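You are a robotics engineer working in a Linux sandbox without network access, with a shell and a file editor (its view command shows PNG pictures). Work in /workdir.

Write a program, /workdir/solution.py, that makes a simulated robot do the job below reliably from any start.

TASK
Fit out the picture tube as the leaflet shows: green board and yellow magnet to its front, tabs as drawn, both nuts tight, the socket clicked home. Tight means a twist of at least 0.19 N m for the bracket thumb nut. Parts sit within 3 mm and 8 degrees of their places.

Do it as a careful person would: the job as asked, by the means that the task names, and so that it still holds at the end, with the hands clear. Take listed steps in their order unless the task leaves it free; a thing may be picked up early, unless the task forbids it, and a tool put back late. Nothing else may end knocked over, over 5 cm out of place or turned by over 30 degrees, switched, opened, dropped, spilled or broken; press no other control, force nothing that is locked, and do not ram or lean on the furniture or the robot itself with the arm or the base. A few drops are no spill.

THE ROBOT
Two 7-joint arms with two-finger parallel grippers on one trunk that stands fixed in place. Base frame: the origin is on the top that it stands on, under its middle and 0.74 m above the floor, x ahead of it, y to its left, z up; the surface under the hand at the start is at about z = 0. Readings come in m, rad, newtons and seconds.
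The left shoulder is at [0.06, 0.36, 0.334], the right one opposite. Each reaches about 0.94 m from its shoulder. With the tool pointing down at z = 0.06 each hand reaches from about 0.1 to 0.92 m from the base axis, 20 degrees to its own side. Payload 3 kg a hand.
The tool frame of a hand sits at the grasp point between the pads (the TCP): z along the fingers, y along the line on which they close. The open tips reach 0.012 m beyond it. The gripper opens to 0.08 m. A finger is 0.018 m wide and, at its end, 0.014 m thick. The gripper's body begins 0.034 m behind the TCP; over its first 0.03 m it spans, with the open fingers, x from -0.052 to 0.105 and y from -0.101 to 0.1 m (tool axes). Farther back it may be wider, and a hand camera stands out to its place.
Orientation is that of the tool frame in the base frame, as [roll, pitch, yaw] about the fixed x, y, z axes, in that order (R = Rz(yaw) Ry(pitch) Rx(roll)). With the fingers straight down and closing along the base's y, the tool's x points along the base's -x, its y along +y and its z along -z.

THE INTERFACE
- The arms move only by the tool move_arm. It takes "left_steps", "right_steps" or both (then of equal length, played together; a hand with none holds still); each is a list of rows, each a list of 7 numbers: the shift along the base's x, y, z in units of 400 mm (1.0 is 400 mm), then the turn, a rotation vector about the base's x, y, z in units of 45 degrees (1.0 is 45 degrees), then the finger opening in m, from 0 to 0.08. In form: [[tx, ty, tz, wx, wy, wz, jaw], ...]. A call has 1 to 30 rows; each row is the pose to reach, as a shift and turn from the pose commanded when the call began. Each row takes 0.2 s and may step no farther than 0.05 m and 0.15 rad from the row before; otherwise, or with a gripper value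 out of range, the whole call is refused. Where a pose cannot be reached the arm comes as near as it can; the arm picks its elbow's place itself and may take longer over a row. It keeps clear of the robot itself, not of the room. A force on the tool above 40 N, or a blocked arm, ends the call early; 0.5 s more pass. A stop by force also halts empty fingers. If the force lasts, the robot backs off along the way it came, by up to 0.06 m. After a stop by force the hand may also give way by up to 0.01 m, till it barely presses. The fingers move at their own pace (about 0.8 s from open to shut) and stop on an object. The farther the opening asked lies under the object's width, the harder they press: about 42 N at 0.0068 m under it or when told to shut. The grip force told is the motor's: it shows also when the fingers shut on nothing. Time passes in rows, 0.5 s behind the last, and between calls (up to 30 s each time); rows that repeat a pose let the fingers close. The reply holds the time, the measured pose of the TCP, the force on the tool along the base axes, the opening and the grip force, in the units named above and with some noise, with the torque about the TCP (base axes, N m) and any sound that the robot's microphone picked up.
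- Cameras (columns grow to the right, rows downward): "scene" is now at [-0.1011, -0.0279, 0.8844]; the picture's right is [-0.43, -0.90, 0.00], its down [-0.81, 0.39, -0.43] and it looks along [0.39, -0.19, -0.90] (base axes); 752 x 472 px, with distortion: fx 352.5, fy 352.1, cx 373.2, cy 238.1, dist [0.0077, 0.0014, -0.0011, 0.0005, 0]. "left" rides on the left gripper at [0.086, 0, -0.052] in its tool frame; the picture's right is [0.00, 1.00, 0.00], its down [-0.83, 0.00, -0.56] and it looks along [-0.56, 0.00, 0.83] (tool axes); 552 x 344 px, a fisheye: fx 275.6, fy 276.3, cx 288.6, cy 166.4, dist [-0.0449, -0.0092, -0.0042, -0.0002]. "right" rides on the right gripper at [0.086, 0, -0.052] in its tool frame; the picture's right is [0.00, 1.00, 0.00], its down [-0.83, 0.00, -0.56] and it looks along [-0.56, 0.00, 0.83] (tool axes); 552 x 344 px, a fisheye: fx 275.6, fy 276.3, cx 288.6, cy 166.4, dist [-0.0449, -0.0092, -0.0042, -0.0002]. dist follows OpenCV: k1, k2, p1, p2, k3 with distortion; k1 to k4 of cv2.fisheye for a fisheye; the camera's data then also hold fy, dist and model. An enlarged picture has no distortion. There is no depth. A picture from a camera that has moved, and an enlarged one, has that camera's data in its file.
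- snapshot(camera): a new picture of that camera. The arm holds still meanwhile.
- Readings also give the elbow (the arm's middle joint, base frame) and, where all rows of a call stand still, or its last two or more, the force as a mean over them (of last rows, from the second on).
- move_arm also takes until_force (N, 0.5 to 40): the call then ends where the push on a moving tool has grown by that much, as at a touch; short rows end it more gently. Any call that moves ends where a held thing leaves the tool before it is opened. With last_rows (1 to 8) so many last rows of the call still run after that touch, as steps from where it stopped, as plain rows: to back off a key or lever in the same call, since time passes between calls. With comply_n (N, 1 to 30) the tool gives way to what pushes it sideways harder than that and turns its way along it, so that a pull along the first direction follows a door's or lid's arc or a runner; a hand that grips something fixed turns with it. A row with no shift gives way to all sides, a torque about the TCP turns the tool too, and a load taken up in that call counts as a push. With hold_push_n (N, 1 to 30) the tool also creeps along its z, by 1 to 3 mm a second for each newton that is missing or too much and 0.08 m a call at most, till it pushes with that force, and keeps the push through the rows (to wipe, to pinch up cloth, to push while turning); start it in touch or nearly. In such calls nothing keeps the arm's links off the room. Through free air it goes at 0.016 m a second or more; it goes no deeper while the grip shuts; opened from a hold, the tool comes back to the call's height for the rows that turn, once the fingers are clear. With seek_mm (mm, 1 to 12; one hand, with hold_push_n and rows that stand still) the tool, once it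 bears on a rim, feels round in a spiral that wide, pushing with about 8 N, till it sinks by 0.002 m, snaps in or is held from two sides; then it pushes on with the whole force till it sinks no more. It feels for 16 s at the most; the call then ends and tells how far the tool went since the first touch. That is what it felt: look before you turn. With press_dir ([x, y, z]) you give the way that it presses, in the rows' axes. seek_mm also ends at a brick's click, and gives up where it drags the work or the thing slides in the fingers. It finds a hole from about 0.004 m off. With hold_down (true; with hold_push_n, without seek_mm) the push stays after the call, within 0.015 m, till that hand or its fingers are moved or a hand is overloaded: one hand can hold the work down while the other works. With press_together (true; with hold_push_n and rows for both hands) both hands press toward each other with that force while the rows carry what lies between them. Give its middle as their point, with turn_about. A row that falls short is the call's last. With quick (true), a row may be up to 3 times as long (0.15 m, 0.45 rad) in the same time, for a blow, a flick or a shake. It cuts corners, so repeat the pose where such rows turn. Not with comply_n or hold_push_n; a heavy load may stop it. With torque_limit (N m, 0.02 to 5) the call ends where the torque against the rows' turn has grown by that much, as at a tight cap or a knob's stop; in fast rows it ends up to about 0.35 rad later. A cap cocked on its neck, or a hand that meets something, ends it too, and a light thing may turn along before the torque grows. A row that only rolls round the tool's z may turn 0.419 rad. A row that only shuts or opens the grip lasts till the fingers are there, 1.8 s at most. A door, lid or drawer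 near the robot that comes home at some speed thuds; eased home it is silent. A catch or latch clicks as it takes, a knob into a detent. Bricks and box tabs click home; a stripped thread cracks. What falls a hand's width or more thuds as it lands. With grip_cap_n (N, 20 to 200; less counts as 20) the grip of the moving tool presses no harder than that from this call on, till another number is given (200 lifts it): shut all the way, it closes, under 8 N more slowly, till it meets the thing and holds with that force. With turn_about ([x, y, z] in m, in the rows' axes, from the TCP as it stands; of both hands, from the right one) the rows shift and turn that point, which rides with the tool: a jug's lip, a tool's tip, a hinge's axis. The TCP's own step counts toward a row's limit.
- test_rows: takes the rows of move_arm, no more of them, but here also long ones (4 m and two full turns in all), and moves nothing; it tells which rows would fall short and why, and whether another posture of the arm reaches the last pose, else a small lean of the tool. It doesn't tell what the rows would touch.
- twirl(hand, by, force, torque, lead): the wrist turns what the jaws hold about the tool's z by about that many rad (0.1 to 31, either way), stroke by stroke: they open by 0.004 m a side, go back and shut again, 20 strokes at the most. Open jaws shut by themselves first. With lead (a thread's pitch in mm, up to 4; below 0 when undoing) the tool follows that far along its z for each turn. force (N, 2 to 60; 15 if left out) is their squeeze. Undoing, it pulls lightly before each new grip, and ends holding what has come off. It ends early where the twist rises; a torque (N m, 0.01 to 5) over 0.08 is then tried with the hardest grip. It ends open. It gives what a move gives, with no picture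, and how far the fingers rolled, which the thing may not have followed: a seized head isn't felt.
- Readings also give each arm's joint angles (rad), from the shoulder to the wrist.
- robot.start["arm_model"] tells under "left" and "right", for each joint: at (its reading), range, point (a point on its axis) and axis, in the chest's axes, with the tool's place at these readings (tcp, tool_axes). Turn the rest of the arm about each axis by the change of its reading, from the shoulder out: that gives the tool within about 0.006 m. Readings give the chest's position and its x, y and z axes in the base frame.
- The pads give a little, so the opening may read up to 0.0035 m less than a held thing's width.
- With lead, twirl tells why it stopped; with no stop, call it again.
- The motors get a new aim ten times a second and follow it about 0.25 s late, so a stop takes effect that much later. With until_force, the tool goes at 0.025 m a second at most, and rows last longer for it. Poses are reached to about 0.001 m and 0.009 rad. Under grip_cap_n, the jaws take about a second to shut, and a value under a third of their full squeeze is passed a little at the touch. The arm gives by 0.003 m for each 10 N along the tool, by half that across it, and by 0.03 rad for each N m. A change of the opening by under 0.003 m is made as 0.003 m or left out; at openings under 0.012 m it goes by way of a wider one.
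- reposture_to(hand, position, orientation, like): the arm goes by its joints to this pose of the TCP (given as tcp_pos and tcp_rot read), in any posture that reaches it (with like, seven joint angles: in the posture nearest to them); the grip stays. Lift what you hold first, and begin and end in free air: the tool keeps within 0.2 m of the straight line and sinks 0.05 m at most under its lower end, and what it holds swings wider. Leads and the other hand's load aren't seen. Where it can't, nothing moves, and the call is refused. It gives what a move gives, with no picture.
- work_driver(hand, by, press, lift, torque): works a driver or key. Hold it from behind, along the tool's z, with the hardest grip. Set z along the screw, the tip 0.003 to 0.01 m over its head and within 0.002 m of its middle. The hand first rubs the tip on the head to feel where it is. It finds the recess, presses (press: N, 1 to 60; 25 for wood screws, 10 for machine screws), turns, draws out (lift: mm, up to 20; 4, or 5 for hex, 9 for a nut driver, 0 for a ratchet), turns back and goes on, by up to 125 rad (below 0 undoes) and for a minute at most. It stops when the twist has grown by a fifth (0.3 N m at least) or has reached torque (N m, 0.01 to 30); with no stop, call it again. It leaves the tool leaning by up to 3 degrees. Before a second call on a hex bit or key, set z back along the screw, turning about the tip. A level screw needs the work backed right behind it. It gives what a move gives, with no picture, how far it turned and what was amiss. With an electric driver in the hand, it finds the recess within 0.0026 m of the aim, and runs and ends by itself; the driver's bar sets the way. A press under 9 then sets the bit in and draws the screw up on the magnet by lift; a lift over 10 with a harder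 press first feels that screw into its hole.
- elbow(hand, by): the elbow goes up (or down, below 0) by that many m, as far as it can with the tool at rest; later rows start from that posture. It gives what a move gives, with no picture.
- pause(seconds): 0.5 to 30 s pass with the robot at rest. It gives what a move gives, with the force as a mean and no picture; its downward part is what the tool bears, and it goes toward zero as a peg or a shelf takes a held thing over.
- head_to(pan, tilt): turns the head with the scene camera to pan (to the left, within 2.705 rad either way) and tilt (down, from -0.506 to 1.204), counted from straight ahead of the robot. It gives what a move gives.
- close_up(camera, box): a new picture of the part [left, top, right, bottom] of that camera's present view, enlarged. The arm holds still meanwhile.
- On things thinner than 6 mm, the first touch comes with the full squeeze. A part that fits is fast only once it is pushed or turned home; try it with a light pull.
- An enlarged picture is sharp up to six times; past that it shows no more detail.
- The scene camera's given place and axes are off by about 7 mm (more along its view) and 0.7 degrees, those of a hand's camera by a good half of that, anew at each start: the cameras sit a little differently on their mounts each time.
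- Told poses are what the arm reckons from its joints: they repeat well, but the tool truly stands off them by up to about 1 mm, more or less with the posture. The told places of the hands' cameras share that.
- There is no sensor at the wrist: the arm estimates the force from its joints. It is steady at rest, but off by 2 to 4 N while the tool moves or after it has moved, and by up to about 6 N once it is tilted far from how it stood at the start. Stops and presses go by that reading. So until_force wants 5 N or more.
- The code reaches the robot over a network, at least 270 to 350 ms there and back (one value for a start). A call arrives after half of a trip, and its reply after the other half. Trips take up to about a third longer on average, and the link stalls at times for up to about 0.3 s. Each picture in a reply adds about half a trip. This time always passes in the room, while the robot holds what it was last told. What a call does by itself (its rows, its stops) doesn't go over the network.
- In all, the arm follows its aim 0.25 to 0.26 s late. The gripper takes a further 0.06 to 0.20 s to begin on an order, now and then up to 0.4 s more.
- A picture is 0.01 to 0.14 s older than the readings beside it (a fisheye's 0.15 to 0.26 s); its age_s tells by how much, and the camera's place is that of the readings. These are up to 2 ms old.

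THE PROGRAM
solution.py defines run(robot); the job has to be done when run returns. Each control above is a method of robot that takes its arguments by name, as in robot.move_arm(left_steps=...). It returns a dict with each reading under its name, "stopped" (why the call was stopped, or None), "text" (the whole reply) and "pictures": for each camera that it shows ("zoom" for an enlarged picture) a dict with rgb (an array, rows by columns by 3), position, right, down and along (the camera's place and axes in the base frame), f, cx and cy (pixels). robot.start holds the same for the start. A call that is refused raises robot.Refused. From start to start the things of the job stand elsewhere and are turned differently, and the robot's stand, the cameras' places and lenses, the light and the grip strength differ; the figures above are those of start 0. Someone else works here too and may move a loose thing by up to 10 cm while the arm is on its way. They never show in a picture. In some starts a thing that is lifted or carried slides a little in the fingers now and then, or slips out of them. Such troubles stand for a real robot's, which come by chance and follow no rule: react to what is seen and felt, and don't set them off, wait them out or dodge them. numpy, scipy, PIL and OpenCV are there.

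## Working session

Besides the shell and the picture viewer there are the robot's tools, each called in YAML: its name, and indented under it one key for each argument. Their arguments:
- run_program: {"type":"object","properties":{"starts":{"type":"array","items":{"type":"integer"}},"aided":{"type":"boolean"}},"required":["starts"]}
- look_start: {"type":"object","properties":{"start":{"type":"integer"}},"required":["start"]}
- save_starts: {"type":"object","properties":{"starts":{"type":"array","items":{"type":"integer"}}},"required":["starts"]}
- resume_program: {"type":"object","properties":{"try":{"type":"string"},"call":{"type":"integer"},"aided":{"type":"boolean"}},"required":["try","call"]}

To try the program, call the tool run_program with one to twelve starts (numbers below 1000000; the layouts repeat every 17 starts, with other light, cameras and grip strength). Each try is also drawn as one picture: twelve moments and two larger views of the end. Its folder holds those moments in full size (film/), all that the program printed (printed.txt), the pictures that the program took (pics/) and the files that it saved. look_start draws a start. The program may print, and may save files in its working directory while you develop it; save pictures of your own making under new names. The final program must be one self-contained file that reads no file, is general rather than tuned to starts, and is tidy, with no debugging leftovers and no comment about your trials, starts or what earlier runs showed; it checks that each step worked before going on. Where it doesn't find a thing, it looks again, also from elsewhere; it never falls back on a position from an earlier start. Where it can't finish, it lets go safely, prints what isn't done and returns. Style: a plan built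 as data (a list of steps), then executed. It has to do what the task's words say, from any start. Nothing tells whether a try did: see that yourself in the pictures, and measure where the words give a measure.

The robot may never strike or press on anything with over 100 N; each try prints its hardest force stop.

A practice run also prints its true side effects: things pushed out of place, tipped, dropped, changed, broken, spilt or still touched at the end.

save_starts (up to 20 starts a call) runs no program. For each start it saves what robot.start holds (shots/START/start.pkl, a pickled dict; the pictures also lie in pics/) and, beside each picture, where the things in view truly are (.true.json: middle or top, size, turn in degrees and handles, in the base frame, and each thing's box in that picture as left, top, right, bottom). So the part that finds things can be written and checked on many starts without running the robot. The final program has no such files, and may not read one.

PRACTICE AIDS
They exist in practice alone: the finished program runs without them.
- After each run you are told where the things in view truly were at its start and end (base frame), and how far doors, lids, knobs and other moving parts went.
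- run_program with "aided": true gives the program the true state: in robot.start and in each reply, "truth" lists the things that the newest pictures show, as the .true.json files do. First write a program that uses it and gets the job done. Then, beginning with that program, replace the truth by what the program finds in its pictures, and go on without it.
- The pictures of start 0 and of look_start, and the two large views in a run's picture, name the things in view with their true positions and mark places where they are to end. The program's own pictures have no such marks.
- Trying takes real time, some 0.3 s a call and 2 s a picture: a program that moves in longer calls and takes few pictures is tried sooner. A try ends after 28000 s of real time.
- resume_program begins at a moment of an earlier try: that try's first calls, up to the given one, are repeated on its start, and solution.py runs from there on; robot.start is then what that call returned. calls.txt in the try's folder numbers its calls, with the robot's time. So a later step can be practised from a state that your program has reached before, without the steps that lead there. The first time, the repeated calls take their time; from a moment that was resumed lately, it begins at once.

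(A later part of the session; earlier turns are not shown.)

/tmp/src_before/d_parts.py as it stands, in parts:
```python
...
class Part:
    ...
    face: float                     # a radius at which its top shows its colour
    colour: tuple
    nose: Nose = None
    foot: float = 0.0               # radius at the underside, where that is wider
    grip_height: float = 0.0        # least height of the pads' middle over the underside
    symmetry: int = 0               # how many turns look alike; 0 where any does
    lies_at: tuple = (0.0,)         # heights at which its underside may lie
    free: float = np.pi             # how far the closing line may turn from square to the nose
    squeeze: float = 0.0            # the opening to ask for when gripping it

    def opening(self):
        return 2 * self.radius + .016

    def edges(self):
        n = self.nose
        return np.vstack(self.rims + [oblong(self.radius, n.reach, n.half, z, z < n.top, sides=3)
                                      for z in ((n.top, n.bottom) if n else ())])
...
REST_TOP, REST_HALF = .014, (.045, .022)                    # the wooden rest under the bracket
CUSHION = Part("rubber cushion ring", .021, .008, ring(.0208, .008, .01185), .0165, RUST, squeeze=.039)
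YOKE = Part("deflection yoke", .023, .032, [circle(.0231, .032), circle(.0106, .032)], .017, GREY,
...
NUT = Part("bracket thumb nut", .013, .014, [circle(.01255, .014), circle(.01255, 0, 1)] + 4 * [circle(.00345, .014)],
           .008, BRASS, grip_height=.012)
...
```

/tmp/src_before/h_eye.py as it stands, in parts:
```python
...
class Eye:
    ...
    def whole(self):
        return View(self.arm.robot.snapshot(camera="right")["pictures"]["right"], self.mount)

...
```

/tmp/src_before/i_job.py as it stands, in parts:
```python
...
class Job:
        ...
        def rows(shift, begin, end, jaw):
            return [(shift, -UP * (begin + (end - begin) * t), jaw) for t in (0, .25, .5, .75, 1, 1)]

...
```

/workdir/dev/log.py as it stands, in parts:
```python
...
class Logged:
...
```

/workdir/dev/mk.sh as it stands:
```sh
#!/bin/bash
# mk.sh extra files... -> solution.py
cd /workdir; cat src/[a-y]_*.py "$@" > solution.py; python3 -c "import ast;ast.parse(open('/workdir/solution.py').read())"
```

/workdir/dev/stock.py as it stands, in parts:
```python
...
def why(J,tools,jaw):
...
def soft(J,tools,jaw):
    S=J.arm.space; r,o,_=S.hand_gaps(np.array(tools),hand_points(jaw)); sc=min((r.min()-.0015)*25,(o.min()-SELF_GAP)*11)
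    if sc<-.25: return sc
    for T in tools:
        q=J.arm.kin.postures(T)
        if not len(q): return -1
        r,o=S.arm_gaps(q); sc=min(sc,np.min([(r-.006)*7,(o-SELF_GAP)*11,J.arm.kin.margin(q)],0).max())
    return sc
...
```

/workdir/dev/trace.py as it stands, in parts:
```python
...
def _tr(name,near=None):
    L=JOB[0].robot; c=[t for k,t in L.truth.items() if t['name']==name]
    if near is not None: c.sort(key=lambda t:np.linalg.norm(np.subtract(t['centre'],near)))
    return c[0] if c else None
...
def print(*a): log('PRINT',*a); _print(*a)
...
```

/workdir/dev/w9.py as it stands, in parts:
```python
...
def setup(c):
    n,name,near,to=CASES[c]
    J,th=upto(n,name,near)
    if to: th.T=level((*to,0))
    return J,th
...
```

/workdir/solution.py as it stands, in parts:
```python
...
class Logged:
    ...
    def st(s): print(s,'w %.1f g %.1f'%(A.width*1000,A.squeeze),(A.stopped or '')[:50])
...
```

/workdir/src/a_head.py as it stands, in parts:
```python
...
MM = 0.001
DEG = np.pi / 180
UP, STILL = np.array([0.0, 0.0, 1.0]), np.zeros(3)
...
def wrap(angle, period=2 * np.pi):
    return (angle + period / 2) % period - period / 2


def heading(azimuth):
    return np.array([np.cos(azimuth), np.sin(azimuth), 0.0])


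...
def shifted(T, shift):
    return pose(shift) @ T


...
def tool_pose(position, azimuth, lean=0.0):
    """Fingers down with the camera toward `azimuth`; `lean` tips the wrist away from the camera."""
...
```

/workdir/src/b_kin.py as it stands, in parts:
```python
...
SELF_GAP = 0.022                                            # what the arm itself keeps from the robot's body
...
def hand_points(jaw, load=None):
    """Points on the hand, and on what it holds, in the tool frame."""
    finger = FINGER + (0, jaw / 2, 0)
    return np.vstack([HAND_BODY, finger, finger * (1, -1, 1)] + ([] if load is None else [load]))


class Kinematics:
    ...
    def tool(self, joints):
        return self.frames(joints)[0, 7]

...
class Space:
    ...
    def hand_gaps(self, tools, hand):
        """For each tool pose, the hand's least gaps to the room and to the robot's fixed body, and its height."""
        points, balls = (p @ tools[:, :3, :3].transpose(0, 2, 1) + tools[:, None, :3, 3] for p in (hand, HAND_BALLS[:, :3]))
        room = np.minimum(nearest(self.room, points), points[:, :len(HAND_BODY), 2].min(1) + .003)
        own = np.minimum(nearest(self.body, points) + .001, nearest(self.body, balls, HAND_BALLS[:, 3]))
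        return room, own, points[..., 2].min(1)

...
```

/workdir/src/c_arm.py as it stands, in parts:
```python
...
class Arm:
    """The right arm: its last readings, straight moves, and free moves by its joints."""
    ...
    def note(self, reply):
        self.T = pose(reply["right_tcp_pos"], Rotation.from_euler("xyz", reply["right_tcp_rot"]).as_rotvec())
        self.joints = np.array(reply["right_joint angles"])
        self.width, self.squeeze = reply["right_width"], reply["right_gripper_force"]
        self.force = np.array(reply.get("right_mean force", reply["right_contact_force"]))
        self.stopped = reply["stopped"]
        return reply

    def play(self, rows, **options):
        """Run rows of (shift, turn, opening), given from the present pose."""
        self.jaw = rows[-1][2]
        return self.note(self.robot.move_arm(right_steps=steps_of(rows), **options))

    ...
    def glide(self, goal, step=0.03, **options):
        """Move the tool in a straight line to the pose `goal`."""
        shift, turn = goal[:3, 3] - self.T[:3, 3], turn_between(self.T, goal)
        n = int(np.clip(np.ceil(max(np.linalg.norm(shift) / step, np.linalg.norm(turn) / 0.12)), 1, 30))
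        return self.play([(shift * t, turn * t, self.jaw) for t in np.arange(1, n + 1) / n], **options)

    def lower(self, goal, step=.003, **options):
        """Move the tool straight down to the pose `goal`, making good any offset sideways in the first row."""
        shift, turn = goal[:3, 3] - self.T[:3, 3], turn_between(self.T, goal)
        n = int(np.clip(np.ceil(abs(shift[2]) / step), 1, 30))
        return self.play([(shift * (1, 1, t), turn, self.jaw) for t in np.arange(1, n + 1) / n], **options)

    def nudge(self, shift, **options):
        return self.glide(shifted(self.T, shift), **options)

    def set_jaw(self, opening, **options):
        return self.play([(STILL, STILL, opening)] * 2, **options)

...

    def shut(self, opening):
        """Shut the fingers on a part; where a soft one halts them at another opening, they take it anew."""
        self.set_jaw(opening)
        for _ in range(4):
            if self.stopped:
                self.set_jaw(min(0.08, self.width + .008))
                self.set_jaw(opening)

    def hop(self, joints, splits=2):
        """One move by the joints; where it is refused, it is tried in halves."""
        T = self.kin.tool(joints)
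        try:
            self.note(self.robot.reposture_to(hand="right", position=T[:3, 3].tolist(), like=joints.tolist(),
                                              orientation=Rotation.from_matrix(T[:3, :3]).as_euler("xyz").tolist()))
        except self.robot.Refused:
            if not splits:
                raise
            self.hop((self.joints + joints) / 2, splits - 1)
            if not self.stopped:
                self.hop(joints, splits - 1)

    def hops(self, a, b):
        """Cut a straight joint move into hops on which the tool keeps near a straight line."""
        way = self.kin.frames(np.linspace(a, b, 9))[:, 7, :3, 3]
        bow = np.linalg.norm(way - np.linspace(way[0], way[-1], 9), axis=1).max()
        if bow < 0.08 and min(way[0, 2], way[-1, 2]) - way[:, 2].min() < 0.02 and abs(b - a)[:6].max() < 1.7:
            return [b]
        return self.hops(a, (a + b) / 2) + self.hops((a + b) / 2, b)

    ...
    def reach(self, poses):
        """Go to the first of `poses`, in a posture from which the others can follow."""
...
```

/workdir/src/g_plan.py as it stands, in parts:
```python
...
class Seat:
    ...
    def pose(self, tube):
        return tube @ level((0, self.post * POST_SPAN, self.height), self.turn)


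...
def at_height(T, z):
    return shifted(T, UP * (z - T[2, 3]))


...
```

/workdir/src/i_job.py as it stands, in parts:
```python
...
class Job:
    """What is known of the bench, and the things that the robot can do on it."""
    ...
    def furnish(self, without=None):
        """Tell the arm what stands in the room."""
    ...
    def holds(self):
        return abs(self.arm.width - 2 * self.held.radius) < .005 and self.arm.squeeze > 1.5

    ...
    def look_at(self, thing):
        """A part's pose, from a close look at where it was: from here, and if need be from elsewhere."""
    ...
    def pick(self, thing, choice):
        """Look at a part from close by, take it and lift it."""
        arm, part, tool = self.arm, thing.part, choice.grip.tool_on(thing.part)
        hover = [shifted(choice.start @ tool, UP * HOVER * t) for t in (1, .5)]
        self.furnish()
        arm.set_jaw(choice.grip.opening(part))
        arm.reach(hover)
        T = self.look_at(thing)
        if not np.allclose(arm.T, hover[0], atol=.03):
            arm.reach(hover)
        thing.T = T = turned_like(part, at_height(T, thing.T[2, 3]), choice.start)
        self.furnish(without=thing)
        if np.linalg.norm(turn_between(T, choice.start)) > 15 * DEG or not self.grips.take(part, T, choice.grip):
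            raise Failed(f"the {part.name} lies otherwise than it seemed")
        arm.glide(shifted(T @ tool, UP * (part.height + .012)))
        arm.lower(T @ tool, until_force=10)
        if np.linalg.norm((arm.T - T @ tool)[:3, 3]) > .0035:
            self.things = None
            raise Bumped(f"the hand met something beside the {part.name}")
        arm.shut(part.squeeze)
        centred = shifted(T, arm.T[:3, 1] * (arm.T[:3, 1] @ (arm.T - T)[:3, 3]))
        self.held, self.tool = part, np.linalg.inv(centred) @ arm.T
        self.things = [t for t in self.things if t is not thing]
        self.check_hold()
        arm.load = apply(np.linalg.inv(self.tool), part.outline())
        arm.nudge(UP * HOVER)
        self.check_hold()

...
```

View /workdir/pics/a.png

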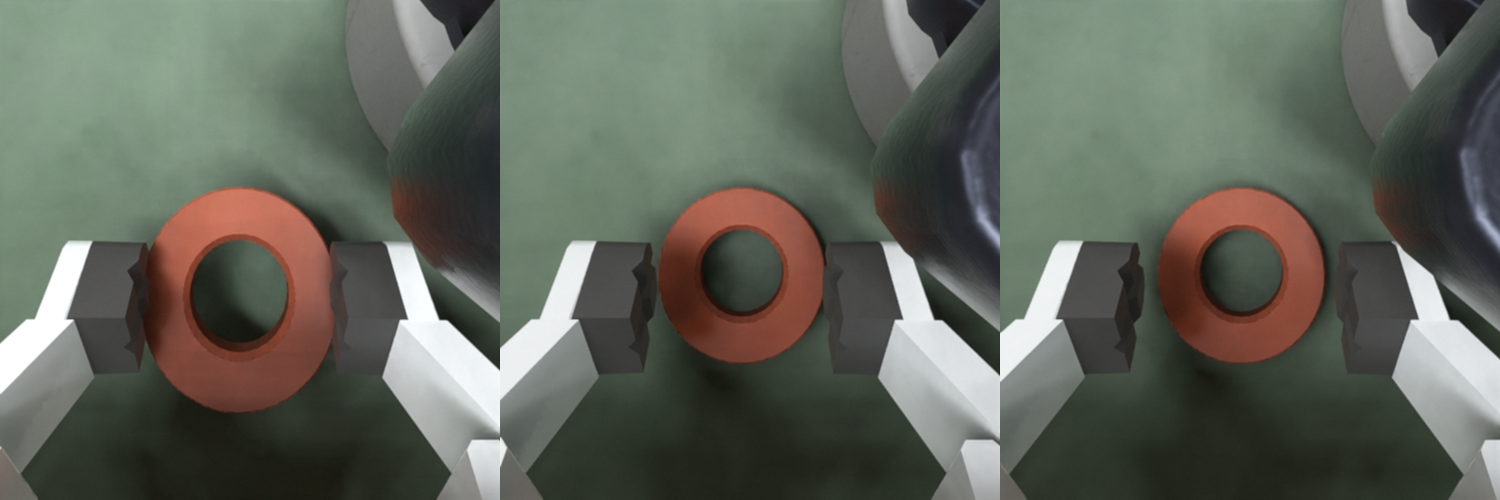

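```bash
cd /workdir; cat > dev/x1.py <<'E'

def run(robot):
    R=Logged(robot); st=R.start=dict(robot.start); st['arm_model']=_AM
    A=Arm(R); A.jaw=.058
    for op in (.0395,.040,.0405,.041):
        out=[]
        for k in range(8):
            A.set_jaw(.058 if k%2 else .046); A.set_jaw(op); out.append('%.1f/%.1f%s'%(A.width*1000,A.squeeze,'!' if A.stopped else ''))
            if not A.stopped: A.set_jaw(op); out[-1]+='>%.1f/%.1f%s'%(A.width*1000,A.squeeze,'!' if A.stopped else '')
        print(op,*out)
    A.set_jaw(.058)
E
dev/mk.sh dev/log.py dev/am.py dev/x1.py; grep -n "34.8\|0.0348" runs/048_start15/log.txt | head -2 | cut -c1-100
```

```text
6:   #3 repost t=7 (2.7) p=[0.2999, -0.7003, 0.3498] w=0.0800 g=0 F=[1.8, 1.2, -1.9] Tz=0.03 q=[-0.6
15:   #12 repost t=14 (1.3) p=[0.3599, -0.3306, 0.3498] w=0.0800 g=0 F=[1.5, -1.2, 1.8] Tz=-0.04 q=[
```

resume_program:
  try: "048_start1"
  call: 54
  aided: true

```text
start 1: the program ran to its end; ended at 256 s after 95 calls; force stops 0; side effects: none; picture: runs/050_start1/film.png
truly, at the start (base frame, m): rubber cushion ring middle [0.097, -0.021, 0.004], turned -6.0 degrees; deflection yoke middle [0.066, -0.154, 0.016], turned -62.0 degrees; yoke bracket middle [0.271, -0.389, 0.017], turned -8.0 degrees; red centring ring middle [0.344, -0.07, 0.004], turned 168.0 degrees; blue centring ring middle [0.155, -0.15, 0.004], turned -177.0 degrees; focus magnet middle [0.214, -0.097, 0.007], turned -96.0 degrees; ion trap middle [0.288, 0.028, 0.005], turned -23.0 degrees; bracket thumb nut middle [0.179, -0.461, 0.007], turned -74.0 degrees; bracket thumb nut middle [0.286, -0.461, 0.007], turned -102.0 degrees; neck socket middle [0.378, -0.471, 0.009], turned -89.0 degrees; bracket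 rest middle [0.271, -0.389, 0.007], turned -98.0 degrees; picture tube middle [0.257, -0.25, 0.086], turned -90.0 degrees; tall glass tube middle [0.229, -0.548, 0.053], turned -90.0 degrees; picture tube leaflet middle [0.55, -0.211, 0.133], turned -101.0 degrees; yellow coil can middle [0.177, -0.548, 0.037], turned -90.0 degrees; black metal tube middle [0.229, -0.598, 0.036], turned -90.0 degrees
truly, at the end (base frame, m): rubber cushion ring middle [0.097, -0.022, 0.004], turned -5.0 degrees; deflection yoke middle [0.066, -0.154, 0.016], turned -62.0 degrees; yoke bracket middle [0.271, -0.389, 0.017], turned -8.0 degrees; red centring ring middle [0.344, -0.07, 0.004], turned 168.0 degrees; blue centring ring middle [0.155, -0.15, 0.004], turned -177.0 degrees; focus magnet middle [0.214, -0.097, 0.007], turned -96.0 degrees; ion trap middle [0.288, 0.028, 0.005], turned -23.0 degrees; neck socket middle [0.378, -0.471, 0.009], turned -89.0 degrees; channel knob middle [0.24, 0.145, 0.01], turned -90.0 degrees; nylon collar middle [0.25, 0.205, 0.005], turned -90.0 degrees; picture tube middle [0.257, -0.25, 0.086], turned -90.0 degrees; detent star middle [0.32, 0.16, 0.006], turned -90.0 degrees; turret thumb nut middle [0.225, 0.26, 0.007], turned -90.0 degrees; retaining plate middle [0.31, 0.245, 0.007], turned -90.0 degrees; turret leaflet middle [0.564, 0.38, 0.133], turned -90.0 degrees; brown channel strip middle [0.324, 0.5, 0.039], turned -90.0 degrees
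0.0395 40.0/0.5>39.9/1.2 40.0/1.5>40.0/2.0 36.8/2.1! 40.0/1.3>40.0/1.3 39.5/0.5>40.0/1.5 36.0/15.4! 40.2/2.0>40.2/2.1 40.2/2.4>40.3/3.0
0.04 39.1/4.4>39.1/4.6 39.1/3.5>39.1/3.8 39.1/4.2>39.1/4.0 39.1/4.1>39.1/4.4 39.1/3.9>39.1/4.4 39.1/3.9>39.1/4.0 39.1/3.9>39.1/3.9 39.1/3.8>39.1/3.8
0.0405 40.6/1.6>40.6/1.2 40.6/0.3>40.6/0.1 40.6/0.0>40.6/0.1 40.6/0.0>40.6/0.2 40.6/0.1>40.6/0.1 40.6/0.1>40.6/0.1 40.6/0.1>40.6/0.1 40.6/0.1>40.6/0.1
0.041 40.6/0.0>40.6/0.0 40.6/0.1>40.6/0.0 40.6/0.1>40.6/0.0 40.6/0.0>40.6/0.1 40.6/0.1>40.6/0.0 40.6/0.1>40.6/0.1 40.6/0.0>40.6/0.1 40.6/0.0>40.6/0.1
```

resume_program:
  try: "048_start15"
  call: 47
  aided: true

```text
start 15: the program ran to its end; ended at 245 s after 97 calls; force stops 0; side effects: none; picture: runs/051_start15/film.png
truly, at the start (base frame, m): rubber cushion ring middle [0.294, -0.23, 0.004], turned 54.0 degrees; deflection yoke middle [0.266, -0.306, 0.016], turned -91.0 degrees; yoke bracket middle [0.224, -0.584, 0.017], turned 7.0 degrees; red centring ring middle [0.306, -0.137, 0.004], turned -54.0 degrees; blue centring ring middle [0.366, -0.227, 0.004], turned 73.0 degrees; focus magnet middle [0.166, -0.137, 0.007], turned -115.0 degrees; ion trap middle [0.353, -0.296, 0.005], turned 81.0 degrees; bracket thumb nut middle [0.336, -0.581, 0.007], turned -172.0 degrees; bracket thumb nut middle [0.174, -0.661, 0.007], turned -92.0 degrees; neck socket middle [0.391, -0.546, 0.009], turned -86.0 degrees; picture tube leaflet middle [0.568, -0.399, 0.133], turned -103.0 degrees; picture tube middle [0.257, -0.45, 0.086], turned -90.0 degrees; bracket rest middle [0.224, -0.584, 0.007], turned -83.0 degrees; turret leaflet middle [0.564, 0.18, 0.133], turned -90.0 degrees; tall glass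 tube middle [0.229, -0.748, 0.053], turned -90.0 degrees; detent star middle [0.32, -0.04, 0.006], turned -90.0 degrees
truly, at the end (base frame, m): rubber cushion ring middle [0.295, -0.23, 0.004], turned 55.0 degrees; deflection yoke middle [0.266, -0.306, 0.016], turned -91.0 degrees; yoke bracket middle [0.224, -0.584, 0.017], turned 7.0 degrees; red centring ring middle [0.306, -0.137, 0.004], turned -54.0 degrees; blue centring ring middle [0.366, -0.227, 0.004], turned 73.0 degrees; focus magnet middle [0.166, -0.137, 0.007], turned -115.0 degrees; ion trap middle [0.353, -0.296, 0.005], turned 81.0 degrees; bracket thumb nut middle [0.336, -0.581, 0.007], turned -172.0 degrees; neck socket middle [0.391, -0.546, 0.009], turned -86.0 degrees; channel knob middle [0.24, -0.055, 0.01], turned -90.0 degrees; detent star middle [0.32, -0.04, 0.006], turned -90.0 degrees; picture tube middle [0.257, -0.45, 0.086], turned -90.0 degrees; nylon collar middle [0.25, 0.005, 0.005], turned -90.0 degrees; retaining plate middle [0.31, 0.045, 0.007], turned -90.0 degrees; turret thumb nut middle [0.225, 0.06, 0.007], turned -90.0 degrees; picture tube leaflet middle [0.568, -0.399, 0.133], turned -103.0 degrees
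0.0395 38.8/4.8>39.0/5.0 38.8/4.9>38.8/4.6 38.8/4.8>38.8/5.4 38.8/4.8>38.8/4.8 38.8/4.7>38.8/4.3 38.8/4.4>38.8/4.5 38.8/4.8>38.8/4.2 38.8/5.2>38.8/5.0
0.04 40.5/2.6>40.5/2.5 40.1/1.5>40.1/1.6 40.3/2.9>40.3/2.3 38.8/4.1>38.8/4.9 40.5/2.0>40.5/2.2 40.3/2.8>40.3/2.5 39.0/4.2>38.8/4.3 40.5/2.6>40.5/1.9
0.0405 40.7/0.5>40.7/0.0 40.7/0.0>40.7/0.1 40.7/0.0>40.7/0.2 40.7/0.0>40.7/0.0 40.7/0.1>40.7/0.1 40.7/0.1>40.7/0.0 40.7/0.1>40.7/0.0 40.7/0.1>40.7/0.2
0.041 40.7/0.0>40.7/0.1 40.7/0.1>40.7/0.0 40.7/0.0>40.7/0.1 40.7/0.0>40.7/0.1 40.7/0.0>40.7/0.1 40.7/0.0>40.7/0.1 40.7/0.0>40.7/0.1 40.7/0.0>40.7/0.1
```

```bash
cd /workdir; cat > dev/w12.py <<'E'
exec(open('/workdir/dev/w9.py').read().split('for c in sys.argv')[0])
def softer(J,tools,jaw):
    S=J.arm.space; r,o,_=S.hand_gaps(np.array(tools),hand_points(jaw)); sc=min((r.min()-.0015)*25,(o.min()-SELF_GAP)*11)
    if sc<-.25: return sc
    return soft(J,tools,jaw)
for c in sys.argv[1]:
    J,th=setup(c); part=th.part
    def tools(x):
        side,lean,slide,aside,roll=x
        T=tool_pose((0,0,0),side*DEG,lean*DEG); T=pose((0,0,0),heading(side*DEG)*roll*DEG)@T
        sg=np.sign(aside) or 1; jaw=min(.08,2*(abs(aside)*MM+part.radius+.002))
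        tip=np.array([(a,-sg*jaw/2,.012) for a in (-.009,.009)])@T[:3,:3].T; low=tip[tip[:,2].argmin()]
        across=np.cross(heading(side*DEG),UP); across*=np.sign(across@T[:3,1])
        want=th.T[:3,3]+UP*(part.height-.004)-sg*across*(part.radius+.002)+heading(side*DEG)*slide*MM
        T=shifted(T,want-low); return jaw,[shifted(T,UP*h) for h in (0,.015)]
    def f(x):
        jaw,t=tools(x); return softer(J,t,jaw)
    res=sorted([(f(x),x) for x in [(s,l,sl,a,0) for s in range(0,360,15) for l in (-30,-20,20,35,45,55) for sl in (-2,2) for a in (-25,-12,-1,1,12,25)]],reverse=True)
    seen=[]
    for sc,x in res:
        if len(seen)<3 and all(abs(wrap((x[0]-y[0])*DEG))>.6 for y in seen):
            seen.append(x); x=np.array(x,float); rng=np.random.default_rng(0)
            for k in range(300):
                y=x+rng.normal(0,1,5)*(4,3,1,3,3)*(1 if k<150 else .4); y[2]=np.clip(y[2],-2,2); y[3]=np.clip(y[3],-25,25); y[4]=np.clip(y[4],-25,25); v=f(y)
                if v>sc: sc,x=v,y
            jaw,t=tools(x); print(c,'%.3f'%sc,np.round(x),why(J,t,jaw),flush=True)
E
export OMP_NUM_THREADS=1; python3 dev/w12.py A & python3 dev/w12.py B; wait; python3 dev/w9.py A
```

```text
A 0.006 [93. 55. -2. 21. -5.] own 23 | Block@[ 0.26 -0.35] 2.6; Block@[ 0.26 -0.35] 2.1; Pillar@[ 0.26 -0.42] 2.0 | r8 o39 m0.10; r15 o40 m0.21
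B 0.046 [ 97.  60.   0. -22.   2.] own 26 | Block@[ 0.26 -0.4 ] 3.4; Block@[ 0.26 -0.4 ] 4.2; Block@[ 0.26 -0.4 ] 3.9 | r14 o36 m0.07; r21 o32 m0.20
A 0.039 [-13. -27.   2.  25.  15.] own 26 | Block@[ 0.31 -0.47] 3.1 | r17 o36 m0.07; r16 o40 m0.07
B 0.092 [341. -25.   2.  25.  15.] own 30 | Block@[ 0.24 -0.4 ] 5.9; Block@[ 0.26 -0.4 ] 6.1 | r24 o40 m0.13; r29 o40 m0.10
A -0.049 [324. -28.   2.  25.  16.] own 18 | Block@[ 0.26 -0.35] -0.2 | r37 o40 m0.02; r9 o40 m0.02
B -0.078 [290. -34.   2.  20.   6.] own 15 | Block@[ 0.26 -0.4 ] -1.6 | r22 o41 m0.08; r30 o41 m0.05
A tube [ 0.257 -0.35 ] nut [ 0.153 -0.422] []
  base -0.010 [94. 54. -6. -0.  0.  0.] az 94 own 21 | Block@[ 0.26 -0.35] 2.1; Pillar@[ 0.26 -0.42] 1.2 | r6 o39 m0.05; r22 o30 m0.09; r41 o31 m0.16
  base -0.048 [355. -23.   3.  22.   0.   0.] az -5 own 18 | Block@[ 0.31 -0.47] 0.6; Block@[ 0.26 -0.35] 7.7; Pillar@[ 0.26 -0.35] 1.4; Block@[ 0.24 -0.35] 1.4; Block@[ 0.26 -0.35] 1.7; Pillar@[ 0.26 -0.42] 7.3 | r-1 o29 m0.01; r16 o40 m0.15; r39 o36 m0.11
  rise 0.005 [94. 54. -6.  5.  3.  0.] az 94 own 23 | Block@[ 0.31 -0.47] 3.7; Block@[ 0.26 -0.35] 3.0; Block@[ 0.26 -0.35] 2.2; Pillar@[ 0.26 -0.42] 1.8 | r7 o41 m0.09; r23 o35 m0.20; r42 o37 m0.17
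  rise -0.028 [354. -23.   5.  22.   7.   0.] az -6 own 19 | Block@[ 0.31 -0.47] 6.8; Block@[ 0.26 -0.35] 5.2; Pillar@[ 0.26 -0.35] 6.6; Pillar@[ 0.26 -0.35] 3.3; Block@[ 0.24 -0.35] 2.2; Block@[ 0.26 -0.35] 2.8 | r2 o23 m0.10; r20 o40 m0.14; r44 o40 m0.09
  roll 0.008 [94. 54. -6.  5.  4.  2.] az 91 own 23 | Block@[ 0.31 -0.47] 4.1; Block@[ 0.26 -0.35] 4.5; Block@[ 0.26 -0.35] 1.8; Pillar@[ 0.26 -0.42] 1.9 | r9 o41 m0.14; r25 o38 m0.19; r42 o37 m0.16
  roll 0.016 [353. -22.   5.  21.   4.  10.] az -3 own 23 | Block@[ 0.31 -0.47] 3.7; Pillar@[ 0.26 -0.35] 5.3; Block@[ 0.24 -0.35] 2.3 | r15 o37 m0.10; r31 o39 m0.13; r51 o39 m0.05
```

```bash
cd /workdir; cat > dev/w13.py <<'E'
exec(open('/workdir/dev/w9.py').read().split('for c in sys.argv')[0])
def softer(J,tools,jaw):
    S=J.arm.space; r,o,_=S.hand_gaps(np.array(tools),hand_points(jaw)); sc=min((r.min()-.0015)*25,(o.min()-SELF_GAP)*11)
    if sc<-.25: return sc
    return soft(J,tools,jaw)
for c in sys.argv[1]:
  for roll in (0,8,15):
    J,th=setup(c); part=th.part
    def tools(x):
        side,lean,sg,way=x
        T=tool_pose((0,0,0),side*DEG,lean*DEG); T=pose((0,0,0),heading(side*DEG)*roll*DEG*-sg)@T
        tip=np.array([(a,sg*.054,.012) for a in (-.009,.009)])@T[:3,:3].T; low=tip[tip[:,2].argmin()]
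        assert roll==0 or T[2,1]*sg<0
        T=shifted(T,th.T[:3,3]+UP*part.height-low); return .08,[shifted(T,h) for h in (UP*.012,STILL)]
    def f(x):
        jaw,t=tools(x); return softer(J,t,jaw)
    res=sorted([(f(x),x) for x in [(s,l,sg,0) for s in range(0,360,10) for l in (-30,-20,-10,10,20,35,45,55) for sg in (-1,1)]],reverse=True)
    seen=[]
    for sc,x in res:
        if len(seen)<2 and all(abs(wrap((x[0]-y[0])*DEG))>.6 for y in seen):
            seen.append(x); x=np.array(x,float); rng=np.random.default_rng(0)
            for k in range(100):
                y=x+rng.normal(0,1,4)*(4,3,0,0)*(1 if k<50 else .4); v=f(y)
                if v>sc: sc,x=v,y
            jaw,t=tools(x); print(c,roll,'%.3f'%sc,np.round(x),why(J,t,jaw),'| ways',*['%d:%.2f'%(w,softer(J,[shifted(t[1],heading(w*DEG)*.03)],.08)) for w in range(-150,-29,30)],flush=True)
E
export OMP_NUM_THREADS=1; python3 dev/w13.py A 2>&1 | tail -8
```

```text
                 ~^^^
  File "/workdir/dev/w13.py", line 16, in f
    jaw,t=tools(x); return softer(J,t,jaw)
          ~~~~~^^^
  File "/workdir/dev/w13.py", line 13, in tools
    assert roll==0 or T[2,1]*sg<0
           ^^^^^^^^^^^^^^^^^^^^^^
AssertionError
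```

```bash
cd /workdir; sed -i 's/roll\*DEG\*-sg/roll*DEG*sg/' dev/w13.py; export OMP_NUM_THREADS=1; python3 dev/w13.py A 2>&1 | tail -8
```

```text
A 0 0.085 [136.  54.   1.   0.] own 30 | Block@[ 0.26 -0.35] 6.0; Block@[ 0.26 -0.35] 6.3 | r25 o33 m0.17; r19 o37 m0.15 | ways -150:0.01 -120:-0.10 -90:-0.10 -60:-0.04 -30:-0.04
A 0 0.071 [341. -26.  -1.   0.] own 28 | Block@[ 0.26 -0.35] 5.0 | r47 o40 m0.15; r40 o40 m0.17 | ways -150:-0.11 -120:0.05 -90:0.10 -60:-0.11 -30:-0.39
A 8 0.078 [132.  57.   1.   0.] own 30 | Block@[ 0.26 -0.35] 5.2; Block@[ 0.26 -0.35] 4.9; Block@[ 0.26 -0.35] 4.6 | r26 o34 m0.14; r19 o36 m0.11 | ways -150:0.01 -120:-0.04 -90:-0.06 -60:-0.04 -30:-0.12
A 8 -0.025 [80. 57. -1.  0.] own 20 | Block@[ 0.26 -0.35] 0.5; Pillar@[ 0.26 -0.42] 2.0 | r10 o41 m0.21; r3 o41 m0.22 | ways -150:-0.10 -120:-0.16 -90:-0.17 -60:-0.15 -30:-0.10
A 15 0.054 [122.  57.   1.   0.] own 27 | Block@[ 0.26 -0.35] 3.8 | r22 o29 m0.08; r14 o30 m0.08 | ways -150:0.01 -120:-0.06 -90:-0.08 -60:-0.06 -30:-0.11
A 15 -0.041 [80. 58. -1.  0.] own 18 | Block@[ 0.26 -0.35] 0.1; Pillar@[ 0.26 -0.42] 2.0 | r9 o38 m0.20; r2 o41 m0.21 | ways -150:-0.08 -120:-0.15 -90:-0.18 -60:-0.16 -30:-0.10
```

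```bash
cd /workdir; python3 - <<'E'
p='src/c_arm.py'; s=open(p).read()
a=s.index("    def shut(self"); b=s.index("    def hop(self")
s=s[:a]+'''    def shut(self, openings):
        """Shut the fingers on a part, to the first of `openings` at which they come to a steady hold."""
        for k, opening in enumerate(openings):
            if k:
                self.set_jaw(self.width + .008)
            self.play([(STILL, STILL, opening)] * (4 if opening else 2))
            if not self.stopped and self.squeeze > 2.5:
                return

'''+s[b:]
open(p,'w').write(s)
p='src/d_parts.py'; s=open(p).read()
s=s.replace("    squeeze: float = 0.0            # the opening to ask for when gripping it","    squeezes: tuple = (0.0,)        # the openings to ask for when gripping it; a soft part has to stay round")
s=s.replace("RUST, squeeze=.039)","RUST,\n               squeezes=3 * (.039, .040, .0395, .0385))")
open(p,'w').write(s)
p='src/i_job.py'; s=open(p).read()
s=s.replace("arm.shut(part.squeeze)","arm.shut(part.squeezes)").replace("self.arm.squeeze > 1.5","self.arm.squeeze > 1")
open(p,'w').write(s)
E
python3 dev/mkres.py 048_start25 8 8; cat > dev/x2.py <<'E'

def run(robot):
    R=Logged(robot); J=Job(R); A=J.arm; th=[t for t in J.things if t.part is NUT][0]; J.furnish(); A.set_jaw(.08)
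    def tools(side,lean,sg):
        T=tool_pose((0,0,0),side*DEG,lean*DEG)
        tip=np.array([(a,sg*.054,.012) for a in (-.009,.009)])@T[:3,:3].T; low=tip[tip[:,2].argmin()]
        return shifted(T,th.T[:3,3]+UP*NUT.height-low)
    def tr(): 
        J.eye.whole(); t=_tr('bracket thumb nut',th.T[:3,3]); print('nut',t['centre'],t['tilt'],'tcp',A.T[:3,3],A.force,A.stopped and A.stopped[:40])
    T=tools(341,-26,-1); A.reach([shifted(T,UP*h) for h in (.04,.02)]); tr()
    th.T=at_height(J.look_at(th),0); T=tools(341,-26,-1); print('aim',T[:3,3])
    A.glide(shifted(T,UP*.008)); A.lower(shifted(T,-UP*.004),step=MM,until_force=6); tr()
    for k in range(3): A.nudge(heading(-97*DEG)*.01,step=.004); tr()
    A.nudge(UP*.03); tr()
E
dev/mk.sh dev/log.py dev/trace.py dev/res.py dev/x2.py; grep "STEP 8" runs/048_start25/log.txt; sed -n 153,160p runs/048_start25/calls.txt
```

```text
call 155
STEP 8 fit the right bracket thumb nut call 155
153 306.3 s move_arm
154 307.8 s move_arm
155 308.1 s close_up
156 316.8 s test_rows
157 317.1 s test_rows
158 318.9 s move_arm
159 321.9 s reposture_to
160 323.5 s reposture_to
```

resume_program:
  try: "048_start25"
  call: 155
  aided: true

```text
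start 25: the program crashed; ended at 395 s after 82 calls; force stops 0; side effects: none; picture: runs/052_start25/film.png
truly, at the start (base frame, m): rubber cushion ring middle [0.338, -0.161, 0.004], turned -13.0 degrees; deflection yoke middle [0.072, -0.215, 0.016], turned -34.0 degrees; yoke bracket middle [0.312, -0.474, 0.017], turned -1.0 degrees; red centring ring middle [0.228, -0.206, 0.004], turned -96.0 degrees; blue centring ring middle [0.421, -0.283, 0.004], turned 166.0 degrees; focus magnet middle [0.098, -0.059, 0.007], turned -147.0 degrees; ion trap middle [0.253, -0.066, 0.005], turned -100.0 degrees; bracket thumb nut middle [0.153, -0.421, 0.007], turned 22.0 degrees; bracket thumb nut middle [0.19, -0.543, 0.007], turned -175.0 degrees; neck socket middle [0.427, -0.525, 0.009], turned -84.0 degrees; picture tube leaflet middle [0.584, -0.304, 0.133], turned -96.0 degrees; tall glass tube middle [0.229, -0.648, 0.053], turned -90.0 degrees; bracket rest middle [0.312, -0.474, 0.007], turned -91.0 degrees; black metal tube middle [0.229, -0.698, 0.036], turned -90.0 degrees; picture tube middle [0.257, -0.35, 0.086], turned -90.0 degrees; detent star middle [0.32, 0.06, 0.006], turned -90.0 degrees
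truly, at the end (base frame, m): rubber cushion ring middle [0.257, -0.35, 0.072], turned -65.0 degrees; deflection yoke middle [0.256, -0.35, 0.092], turned -91.0 degrees; yoke bracket middle [0.257, -0.35, 0.111], turned 90.0 degrees; red centring ring middle [0.228, -0.206, 0.004], turned -96.0 degrees; blue centring ring middle [0.421, -0.283, 0.004], turned 166.0 degrees; focus magnet middle [0.098, -0.059, 0.007], turned -147.0 degrees; ion trap middle [0.253, -0.066, 0.005], turned -100.0 degrees; bracket thumb nut middle [0.153, -0.421, 0.007], turned 22.0 degrees; bracket thumb nut middle [0.257, -0.416, 0.126], turned 94.0 degrees; neck socket middle [0.427, -0.525, 0.009], turned -84.0 degrees; tube shield middle [0.125, -0.648, 0.043], turned -90.0 degrees; picture tube middle [0.257, -0.35, 0.086], turned -90.0 degrees; miniature tube middle [0.073, -0.648, 0.035], turned -90.0 degrees; bracket rest middle [0.312, -0.474, 0.007], turned -91.0 degrees; left tube block middle [0.125, -0.673, 0.008], turned -90.0 degrees; fluted knob middle [0.021, -0.648, 0.025], turned -90.0 degrees
Traceback (most recent call last):
  File "solution.py", line 1867, in run
    T=tools(341,-26,-1); A.reach([shifted(T,UP*h) for h in (.04,.02)]); tr()
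                         ~~~~~~~^^^^^^^^^^^^^^^^^^^^^^^^^^^^^^^^^^^^^^
  File "solution.py", line 503, in reach
    raise NoWay("the arm can't get there")
<run_path>.NoWay: the arm can't get there
```

```bash
cd /workdir; grep -v "^$" runs/052_start25/log.txt | cut -c1-210 | sed 's/w=0.08.* q=/q=/' | head -60; grep -o "REFUSED.*" runs/052_start25/log.txt | sort | uniq -c | sort -rn | head
```

```text
   #1 snapshot 
   #1 move_a t=310 (0.9) p=[0.258, -0.4161, 0.2071] w=0.0799 g=0 F=[0.6, 1.3, -0.6] Tz=-0.11 
   #2 repost t=314 (3.2) p=[0.384, -0.5425, 0.2073] w=0.0799 g=0 F=[0.2, 0.5, -1.1] Tz=-0.03 q=[-0.81, -0.42, 0.32, 2.93, 1.66, 0.49, -0.04] 
   #3 repost t=316 (2.9) p=[0.1305, -0.4935, 0.1107] w=0.0799 g=0 F=[2.3, 2.1, 0.5] Tz=0.02 q=[-0.64, -0.02, -0.09, 2.91, 2.81, -0.4, 0.17] 
   REFUSED reposture_to it found no way there; nothing moved [-0.76, 0.38, 0.15, 2.74, 2.77, -0.5, 0.1]
   #4 repost t=318 (1.5) p=[0.1292, -0.4885, 0.0927] w=0.0799 g=0 F=[-0.1, 0.0, 3.0] Tz=-0.08 q=[-0.62, 0.18, -0.06, 2.82, 2.82, -0.44, 0.09] 
   REFUSED reposture_to it found no way there; nothing moved [-0.76, 0.38, 0.15, 2.74, 2.77, -0.5, 0.1]
   #5 repost t=320 (2.2) p=[0.1304, -0.4825, 0.0815] w=0.0799 g=0 F=[-0.7, 2.7, 2.8] Tz=-0.05 q=[-0.71, 0.27, 0.07, 2.79, 2.79, -0.47, 0.1] 
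   REFUSED reposture_to it found no way there; nothing moved [-0.76, 0.38, 0.15, 2.74, 2.77, -0.5, 0.1]
   REFUSED reposture_to it found no way there; nothing moved [-0.76, 0.38, 0.15, 2.74, 2.77, -0.5, 0.1]
   #6 repost t=321 (1.5) p=[0.1313, -0.4778, 0.0748] w=0.0799 g=0 F=[0.4, 1.0, 4.0] Tz=-0.01 q=[-0.71, 0.32, 0.08, 2.76, 2.79, -0.48, 0.08] 
   REFUSED reposture_to it found no way there; nothing moved [-0.76, 0.38, 0.15, 2.74, 2.77, -0.5, 0.1]
   #7 repost t=323 (1.3) p=[0.1323, -0.4752, 0.0722] w=0.0799 g=0 F=[0.7, 1.1, 1.4] Tz=-0.1 q=[-0.71, 0.35, 0.09, 2.75, 2.8, -0.48, 0.07] 
   REFUSED reposture_to it found no way there; nothing moved [-0.76, 0.38, 0.15, 2.74, 2.77, -0.5, 0.1]
   REFUSED reposture_to it found no way there; nothing moved [-0.76, 0.38, 0.15, 2.74, 2.77, -0.5, 0.1]
   #8 repost t=325 (1.3) p=[0.1325, -0.4741, 0.0702] w=0.0799 g=0 F=[-0.3, 0.8, -0.7] Tz=-0.04 q=[-0.71, 0.36, 0.09, 2.74, 2.79, -0.48, 0.07] 
   REFUSED reposture_to it found no way there; nothing moved [-0.76, 0.38, 0.15, 2.74, 2.77, -0.5, 0.1]
   #9 repost t=326 (1.3) p=[0.1326, -0.474, 0.0689] w=0.0799 g=0 F=[0.5, 2.2, -0.4] Tz=-0.01 q=[-0.71, 0.37, 0.09, 2.74, 2.8, -0.49, 0.06] 
   REFUSED reposture_to it found no way there; nothing moved [-0.76, 0.38, 0.15, 2.74, 2.77, -0.5, 0.1]
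   REFUSED reposture_to it found no way there; nothing moved [-0.76, 0.38, 0.15, 2.74, 2.77, -0.5, 0.1]
   #10 repost t=328 (1.1) p=[0.1325, -0.474, 0.069] w=0.0799 g=0 F=[0.3, 2.1, -0.1] Tz=-0.03 q=[-0.71, 0.37, 0.09, 2.74, 2.8, -0.49, 0.06] 
   REFUSED reposture_to it found no way there; nothing moved [-0.76, 0.38, 0.15, 2.74, 2.77, -0.5, 0.1]
   #11 repost t=329 (1.0) p=[0.1325, -0.474, 0.069] w=0.0799 g=0 F=[0.8, 2.2, -0.3] Tz=-0.01 q=[-0.71, 0.37, 0.09, 2.74, 2.8, -0.49, 0.06] 
   REFUSED reposture_to it found no way there; nothing moved [-0.76, 0.38, 0.15, 2.74, 2.77, -0.5, 0.1]
   REFUSED reposture_to it found no way there; nothing moved [-0.76, 0.38, 0.15, 2.74, 2.77, -0.5, 0.1]
   #12 repost t=331 (1.4) p=[0.1326, -0.474, 0.069] w=0.0799 g=0 F=[0.5, 2.1, -0.4] Tz=-0.02 q=[-0.71, 0.37, 0.09, 2.74, 2.8, -0.49, 0.06] 
   REFUSED reposture_to it found no way there; nothing moved [-0.76, 0.38, 0.15, 2.74, 2.77, -0.5, 0.1]
   #13 repost t=332 (1.7) p=[0.1325, -0.474, 0.069] w=0.0799 g=0 F=[0.6, 2.2, -0.2] Tz=-0.01 q=[-0.71, 0.37, 0.09, 2.74, 2.8, -0.49, 0.06] 
   REFUSED reposture_to it found no way there; nothing moved [-0.76, 0.38, 0.15, 2.74, 2.77, -0.5, 0.1]
   #14 repost t=339 (7.4) p=[0.2475, -0.6675, 0.2574] w=0.0799 g=0 F=[-0.2, 1.0, -0.5] Tz=-0.1 q=[-0.84, -0.46, 0.07, 2.8, 2.32, -0.13, -1.81] 
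   #15 repost t=342 (3.8) p=[0.3669, -0.7042, 0.3404] w=0.0799 g=0 F=[2.8, 0.2, -1.3] Tz=-0.08 q=[-0.38, -0.52, -0.39, 2.75, 1.11, 0.13, -1.88] 
   #16 repost t=344 (1.8) p=[0.4318, -0.6716, 0.3226] w=0.0799 g=0 F=[0.9, -3.5, -1.3] Tz=0.18 q=[-0.2, -0.4, -0.51, 2.75, 0.15, 0.08, -1.68] 
   #17 repost t=346 (1.6) p=[0.4759, -0.577, 0.2734] w=0.0799 g=0 F=[2.6, -0.1, -0.2] Tz=-0.08 q=[0.0, -0.3, -0.67, 2.76, -0.86, 0.02, -1.44] 
   #18 repost t=349 (1.8) p=[0.3499, -0.5674, 0.1617] w=0.0799 g=0 F=[0.9, 2.2, -0.4] Tz=-0.09 q=[-0.21, -0.09, -0.83, 2.82, -1.77, -0.24, -1.19] 
   #19 repost t=351 (1.5) p=[0.118, -0.4926, 0.1103] w=0.0799 g=0 F=[0.0, -0.3, 1.0] Tz=0.07 q=[-0.39, 0.14, -1.01, 2.84, -2.8, -0.51, -0.79] 
   REFUSED reposture_to it found no way there; nothing moved [0.05, 0.51, -0.84, 2.74, -2.77, -0.5, -0.84]
   #20 repost t=353 (0.8) p=[0.1266, -0.4839, 0.0893] w=0.0799 g=0 F=[-0.4, 2.1, 2.3] Tz=-0.15 q=[-0.18, 0.33, -0.93, 2.79, -2.78, -0.5, -0.83] 
   REFUSED reposture_to it found no way there; nothing moved [0.05, 0.51, -0.84, 2.74, -2.77, -0.5, -0.84]
   #21 repost t=354 (0.7) p=[0.1297, -0.4783, 0.0793] w=0.0799 g=0 F=[-0.5, -1.3, 1.3] Tz=-0.23 q=[-0.08, 0.41, -0.86, 2.76, -2.8, -0.5, -0.81] 
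   REFUSED reposture_to it found no way there; nothing moved [0.05, 0.51, -0.84, 2.74, -2.77, -0.5, -0.84]
   REFUSED reposture_to it found no way there; nothing moved [0.05, 0.51, -0.84, 2.74, -2.77, -0.5, -0.84]
   #22 repost t=356 (1.5) p=[0.1316, -0.475, 0.0739] w=0.0799 g=0 F=[1.3, 2.3, 2.5] Tz=-0.02 q=[-0.03, 0.46, -0.83, 2.75, -2.8, -0.5, -0.8] 
   REFUSED reposture_to it found no way there; nothing moved [0.05, 0.51, -0.84, 2.74, -2.77, -0.5, -0.84]
   #23 repost t=358 (1.1) p=[0.1315, -0.4733, 0.0713] w=0.0799 g=0 F=[1.4, 0.9, 2.1] Tz=0.03 q=[-0.01, 0.48, -0.82, 2.74, -2.8, -0.5, -0.79] 
   REFUSED reposture_to it found no way there; nothing moved [0.05, 0.51, -0.84, 2.74, -2.77, -0.5, -0.84]
   REFUSED reposture_to it found no way there; nothing moved [0.05, 0.51, -0.84, 2.74, -2.77, -0.5, -0.84]
   #24 repost t=359 (1.3) p=[0.1319, -0.4733, 0.0696] w=0.0799 g=0 F=[1.1, 1.4, 0.8] Tz=0.02 q=[0.0, 0.49, -0.81, 2.74, -2.81, -0.49, -0.79] 
   REFUSED reposture_to it found no way there; nothing moved [0.05, 0.51, -0.84, 2.74, -2.77, -0.5, -0.84]
   REFUSED reposture_to it found no way there; nothing moved [0.03, 0.5, -0.83, 2.74, -2.79, -0.49, -0.82]
   REFUSED reposture_to it found no way there; nothing moved [0.05, 0.51, -0.84, 2.74, -2.77, -0.5, -0.84]
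   REFUSED reposture_to it found no way there; nothing moved [0.03, 0.5, -0.83, 2.74, -2.79, -0.49, -0.82]
   REFUSED reposture_to it found no way there; nothing moved [0.02, 0.49, -0.82, 2.74, -2.8, -0.49, -0.8]
   REFUSED reposture_to it found no way there; nothing moved [0.05, 0.51, -0.84, 2.74, -2.77, -0.5, -0.84]
   REFUSED reposture_to it found no way there; nothing moved [0.03, 0.5, -0.83, 2.74, -2.79, -0.49, -0.82]
   REFUSED reposture_to it found no way there; nothing moved [0.02, 0.49, -0.82, 2.74, -2.8, -0.49, -0.8]
   #25 repost t=369 (8.3) p=[0.122, -0.493, 0.0696] w=0.0799 g=0 F=[2.9, 1.9, 1.9] Tz=0.05 q=[-0.16, 0.45, -0.87, 2.75, -2.74, -0.47, -0.81] 
   #26 repost t=371 (2.5) p=[0.1735, -0.5479, 0.1009] w=0.0799 g=0 F=[1.2, 1.7, 0.2] Tz=-0.12 q=[0.13, 0.18, -1.27, 2.76, -2.73, -0.36, -0.58] 
   #27 repost t=373 (3.8) p=[0.4094, -0.4321, 0.1241] w=0.0799 g=0 F=[-0.3, -1.0, 0.5] Tz=-0.01 q=[0.98, -0.12, -1.39, 2.75, -2.34, 0.1, -0.98] 
   #28 repost t=375 (3.9) p=[0.4362, -0.1842, 0.148] w=0.0799 g=0 F=[2.4, -0.6, -1.8] Tz=-0.07 q=[1.78, -0.37, -1.45, 2.74, -1.92, 0.55, -1.39] 
   #29 repost t=378 (3.2) p=[0.4026, -0.2896, 0.1022] w=0.0799 g=0 F=[1.5, 3.7, 2.0] Tz=0.03 q=[1.57, 0.0, -1.3, 2.78, -0.74, 0.55, -0.89] 
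     15 REFUSED reposture_to it found no way there; nothing moved [-0.76, 0.38, 0.15, 2.74, 2.77, -0.5, 0.1]
     10 REFUSED reposture_to it found no way there; nothing moved [0.05, 0.51, -0.84, 2.74, -2.77, -0.5, -0.84]
      9 REFUSED reposture_to it found no way there; nothing moved [2.19, -0.39, -2.77, 2.76, 2.63, -0.52, 0.26]
      3 REFUSED reposture_to it found no way there; nothing moved [2.07, -0.41, -2.63, 2.78, 2.54, -0.54, 0.36]
      3 REFUSED reposture_to it found no way there; nothing moved [2.01, -0.42, -2.56, 2.79, 2.49, -0.56, 0.41]
      3 REFUSED reposture_to it found no way there; nothing moved [0.03, 0.5, -0.83, 2.74, -2.79, -0.49, -0.82]
      2 REFUSED reposture_to it found no way there; nothing moved [0.02, 0.49, -0.82, 2.74, -2.8, -0.49, -0.8]
```

```bash
cd /workdir; python3 - <<'E'
p='src/c_arm.py'; s=open(p).read()
a=s.index("    def hop(self"); b=s.index("    def hops(self")
s=s[:a]+'''    def hop(self, joints, splits=4):
        """One move by the joints. Where it is refused, as close to the body, it is made in halves or by rows."""
        T = self.kin.tool(joints)
        try:
            self.note(self.robot.reposture_to(hand="right", position=T[:3, 3].tolist(), like=joints.tolist(),
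                                              orientation=Rotation.from_matrix(T[:3, :3]).as_euler("xyz").tolist()))
        except self.robot.Refused:
            if abs(self.joints - joints).max() < 0.25:
                self.glide(T, step=.015)
                if self.stopped or np.allclose(self.T, T, atol=.02):
                    return
            if not splits or abs(self.joints - joints).max() < 0.25:
                raise
            self.hop((self.joints + joints) / 2, splits - 1)
            if not self.stopped:
                self.hop(joints, splits - 1)

'''+s[b:]
open(p,'w').write(s)
E
dev/mk.sh dev/log.py dev/trace.py dev/res.py dev/x2.py
```

```text
(no output)
```

resume_program:
  try: "048_start25"
  call: 155
  aided: true

```text
start 25: the program ran to its end; ended at 332 s after 21 calls; force stops 0; side effects: none; picture: runs/053_start25/film.png
truly, at the start (base frame, m): rubber cushion ring middle [0.338, -0.161, 0.004], turned -13.0 degrees; deflection yoke middle [0.072, -0.215, 0.016], turned -34.0 degrees; yoke bracket middle [0.312, -0.474, 0.017], turned -1.0 degrees; red centring ring middle [0.228, -0.206, 0.004], turned -96.0 degrees; blue centring ring middle [0.421, -0.283, 0.004], turned 166.0 degrees; focus magnet middle [0.098, -0.059, 0.007], turned -147.0 degrees; ion trap middle [0.253, -0.066, 0.005], turned -100.0 degrees; bracket thumb nut middle [0.153, -0.421, 0.007], turned 22.0 degrees; bracket thumb nut middle [0.19, -0.543, 0.007], turned -175.0 degrees; neck socket middle [0.427, -0.525, 0.009], turned -84.0 degrees; picture tube leaflet middle [0.584, -0.304, 0.133], turned -96.0 degrees; tall glass tube middle [0.229, -0.648, 0.053], turned -90.0 degrees; bracket rest middle [0.312, -0.474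, 0.007], turned -91.0 degrees; black metal tube middle [0.229, -0.698, 0.036], turned -90.0 degrees; picture tube middle [0.257, -0.35, 0.086], turned -90.0 degrees; detent star middle [0.32, 0.06, 0.006], turned -90.0 degrees
truly, at the end (base frame, m): deflection yoke middle [0.256, -0.35, 0.092], turned -91.0 degrees; yoke bracket middle [0.257, -0.35, 0.111], turned 90.0 degrees; red centring ring middle [0.228, -0.206, 0.004], turned -96.0 degrees; blue centring ring middle [0.421, -0.283, 0.004], turned 166.0 degrees; focus magnet middle [0.098, -0.059, 0.007], turned -147.0 degrees; ion trap middle [0.253, -0.066, 0.005], turned -100.0 degrees; bracket thumb nut middle [0.153, -0.421, 0.007], turned 22.0 degrees; neck socket middle [0.427, -0.525, 0.009], turned -84.0 degrees; tube shield middle [0.125, -0.648, 0.043], turned -90.0 degrees; yellow coil can middle [0.177, -0.648, 0.037], turned -90.0 degrees; miniature tube middle [0.073, -0.648, 0.035], turned -90.0 degrees; left tube block middle [0.125, -0.673, 0.008], turned -90.0 degrees; fluted knob middle [0.021, -0.648, 0.025], turned -90.0 degrees; bracket rest middle [0.312, -0.474, 0.007], turned -91.0 degrees; tube shield middle [0.073, -0.698, 0.043], turned -90.0 degrees; picture tube middle [0.257, -0.35, 0.086], turned -90.0 degrees
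nut [0.153, -0.421, 0.007] 0 tcp [ 0.133  -0.4728  0.0698] [ 1.7 -0.1  0.3] None
aim [ 0.1322 -0.4722  0.0287]
nut [0.153, -0.421, 0.007] 0 tcp [ 0.1327 -0.4728  0.0645] [0.8 1.4 0.5] None
nut [0.153, -0.421, 0.007] 0 tcp [ 0.1315 -0.4832  0.0644] [1.6 3.3 1.6] None
nut [0.153, -0.421, 0.007] 0 tcp [ 0.1302 -0.4922  0.0643] [ 0.7  1.7 -1.4] None
nut [0.153, -0.421, 0.007] 0 tcp [ 0.1288 -0.5027  0.0644] [0.  1.7 0.3] None
nut [0.153, -0.421, 0.007] 0 tcp [ 0.1284 -0.5026  0.0938] [ 1.6  1.9 -0.9] None
```

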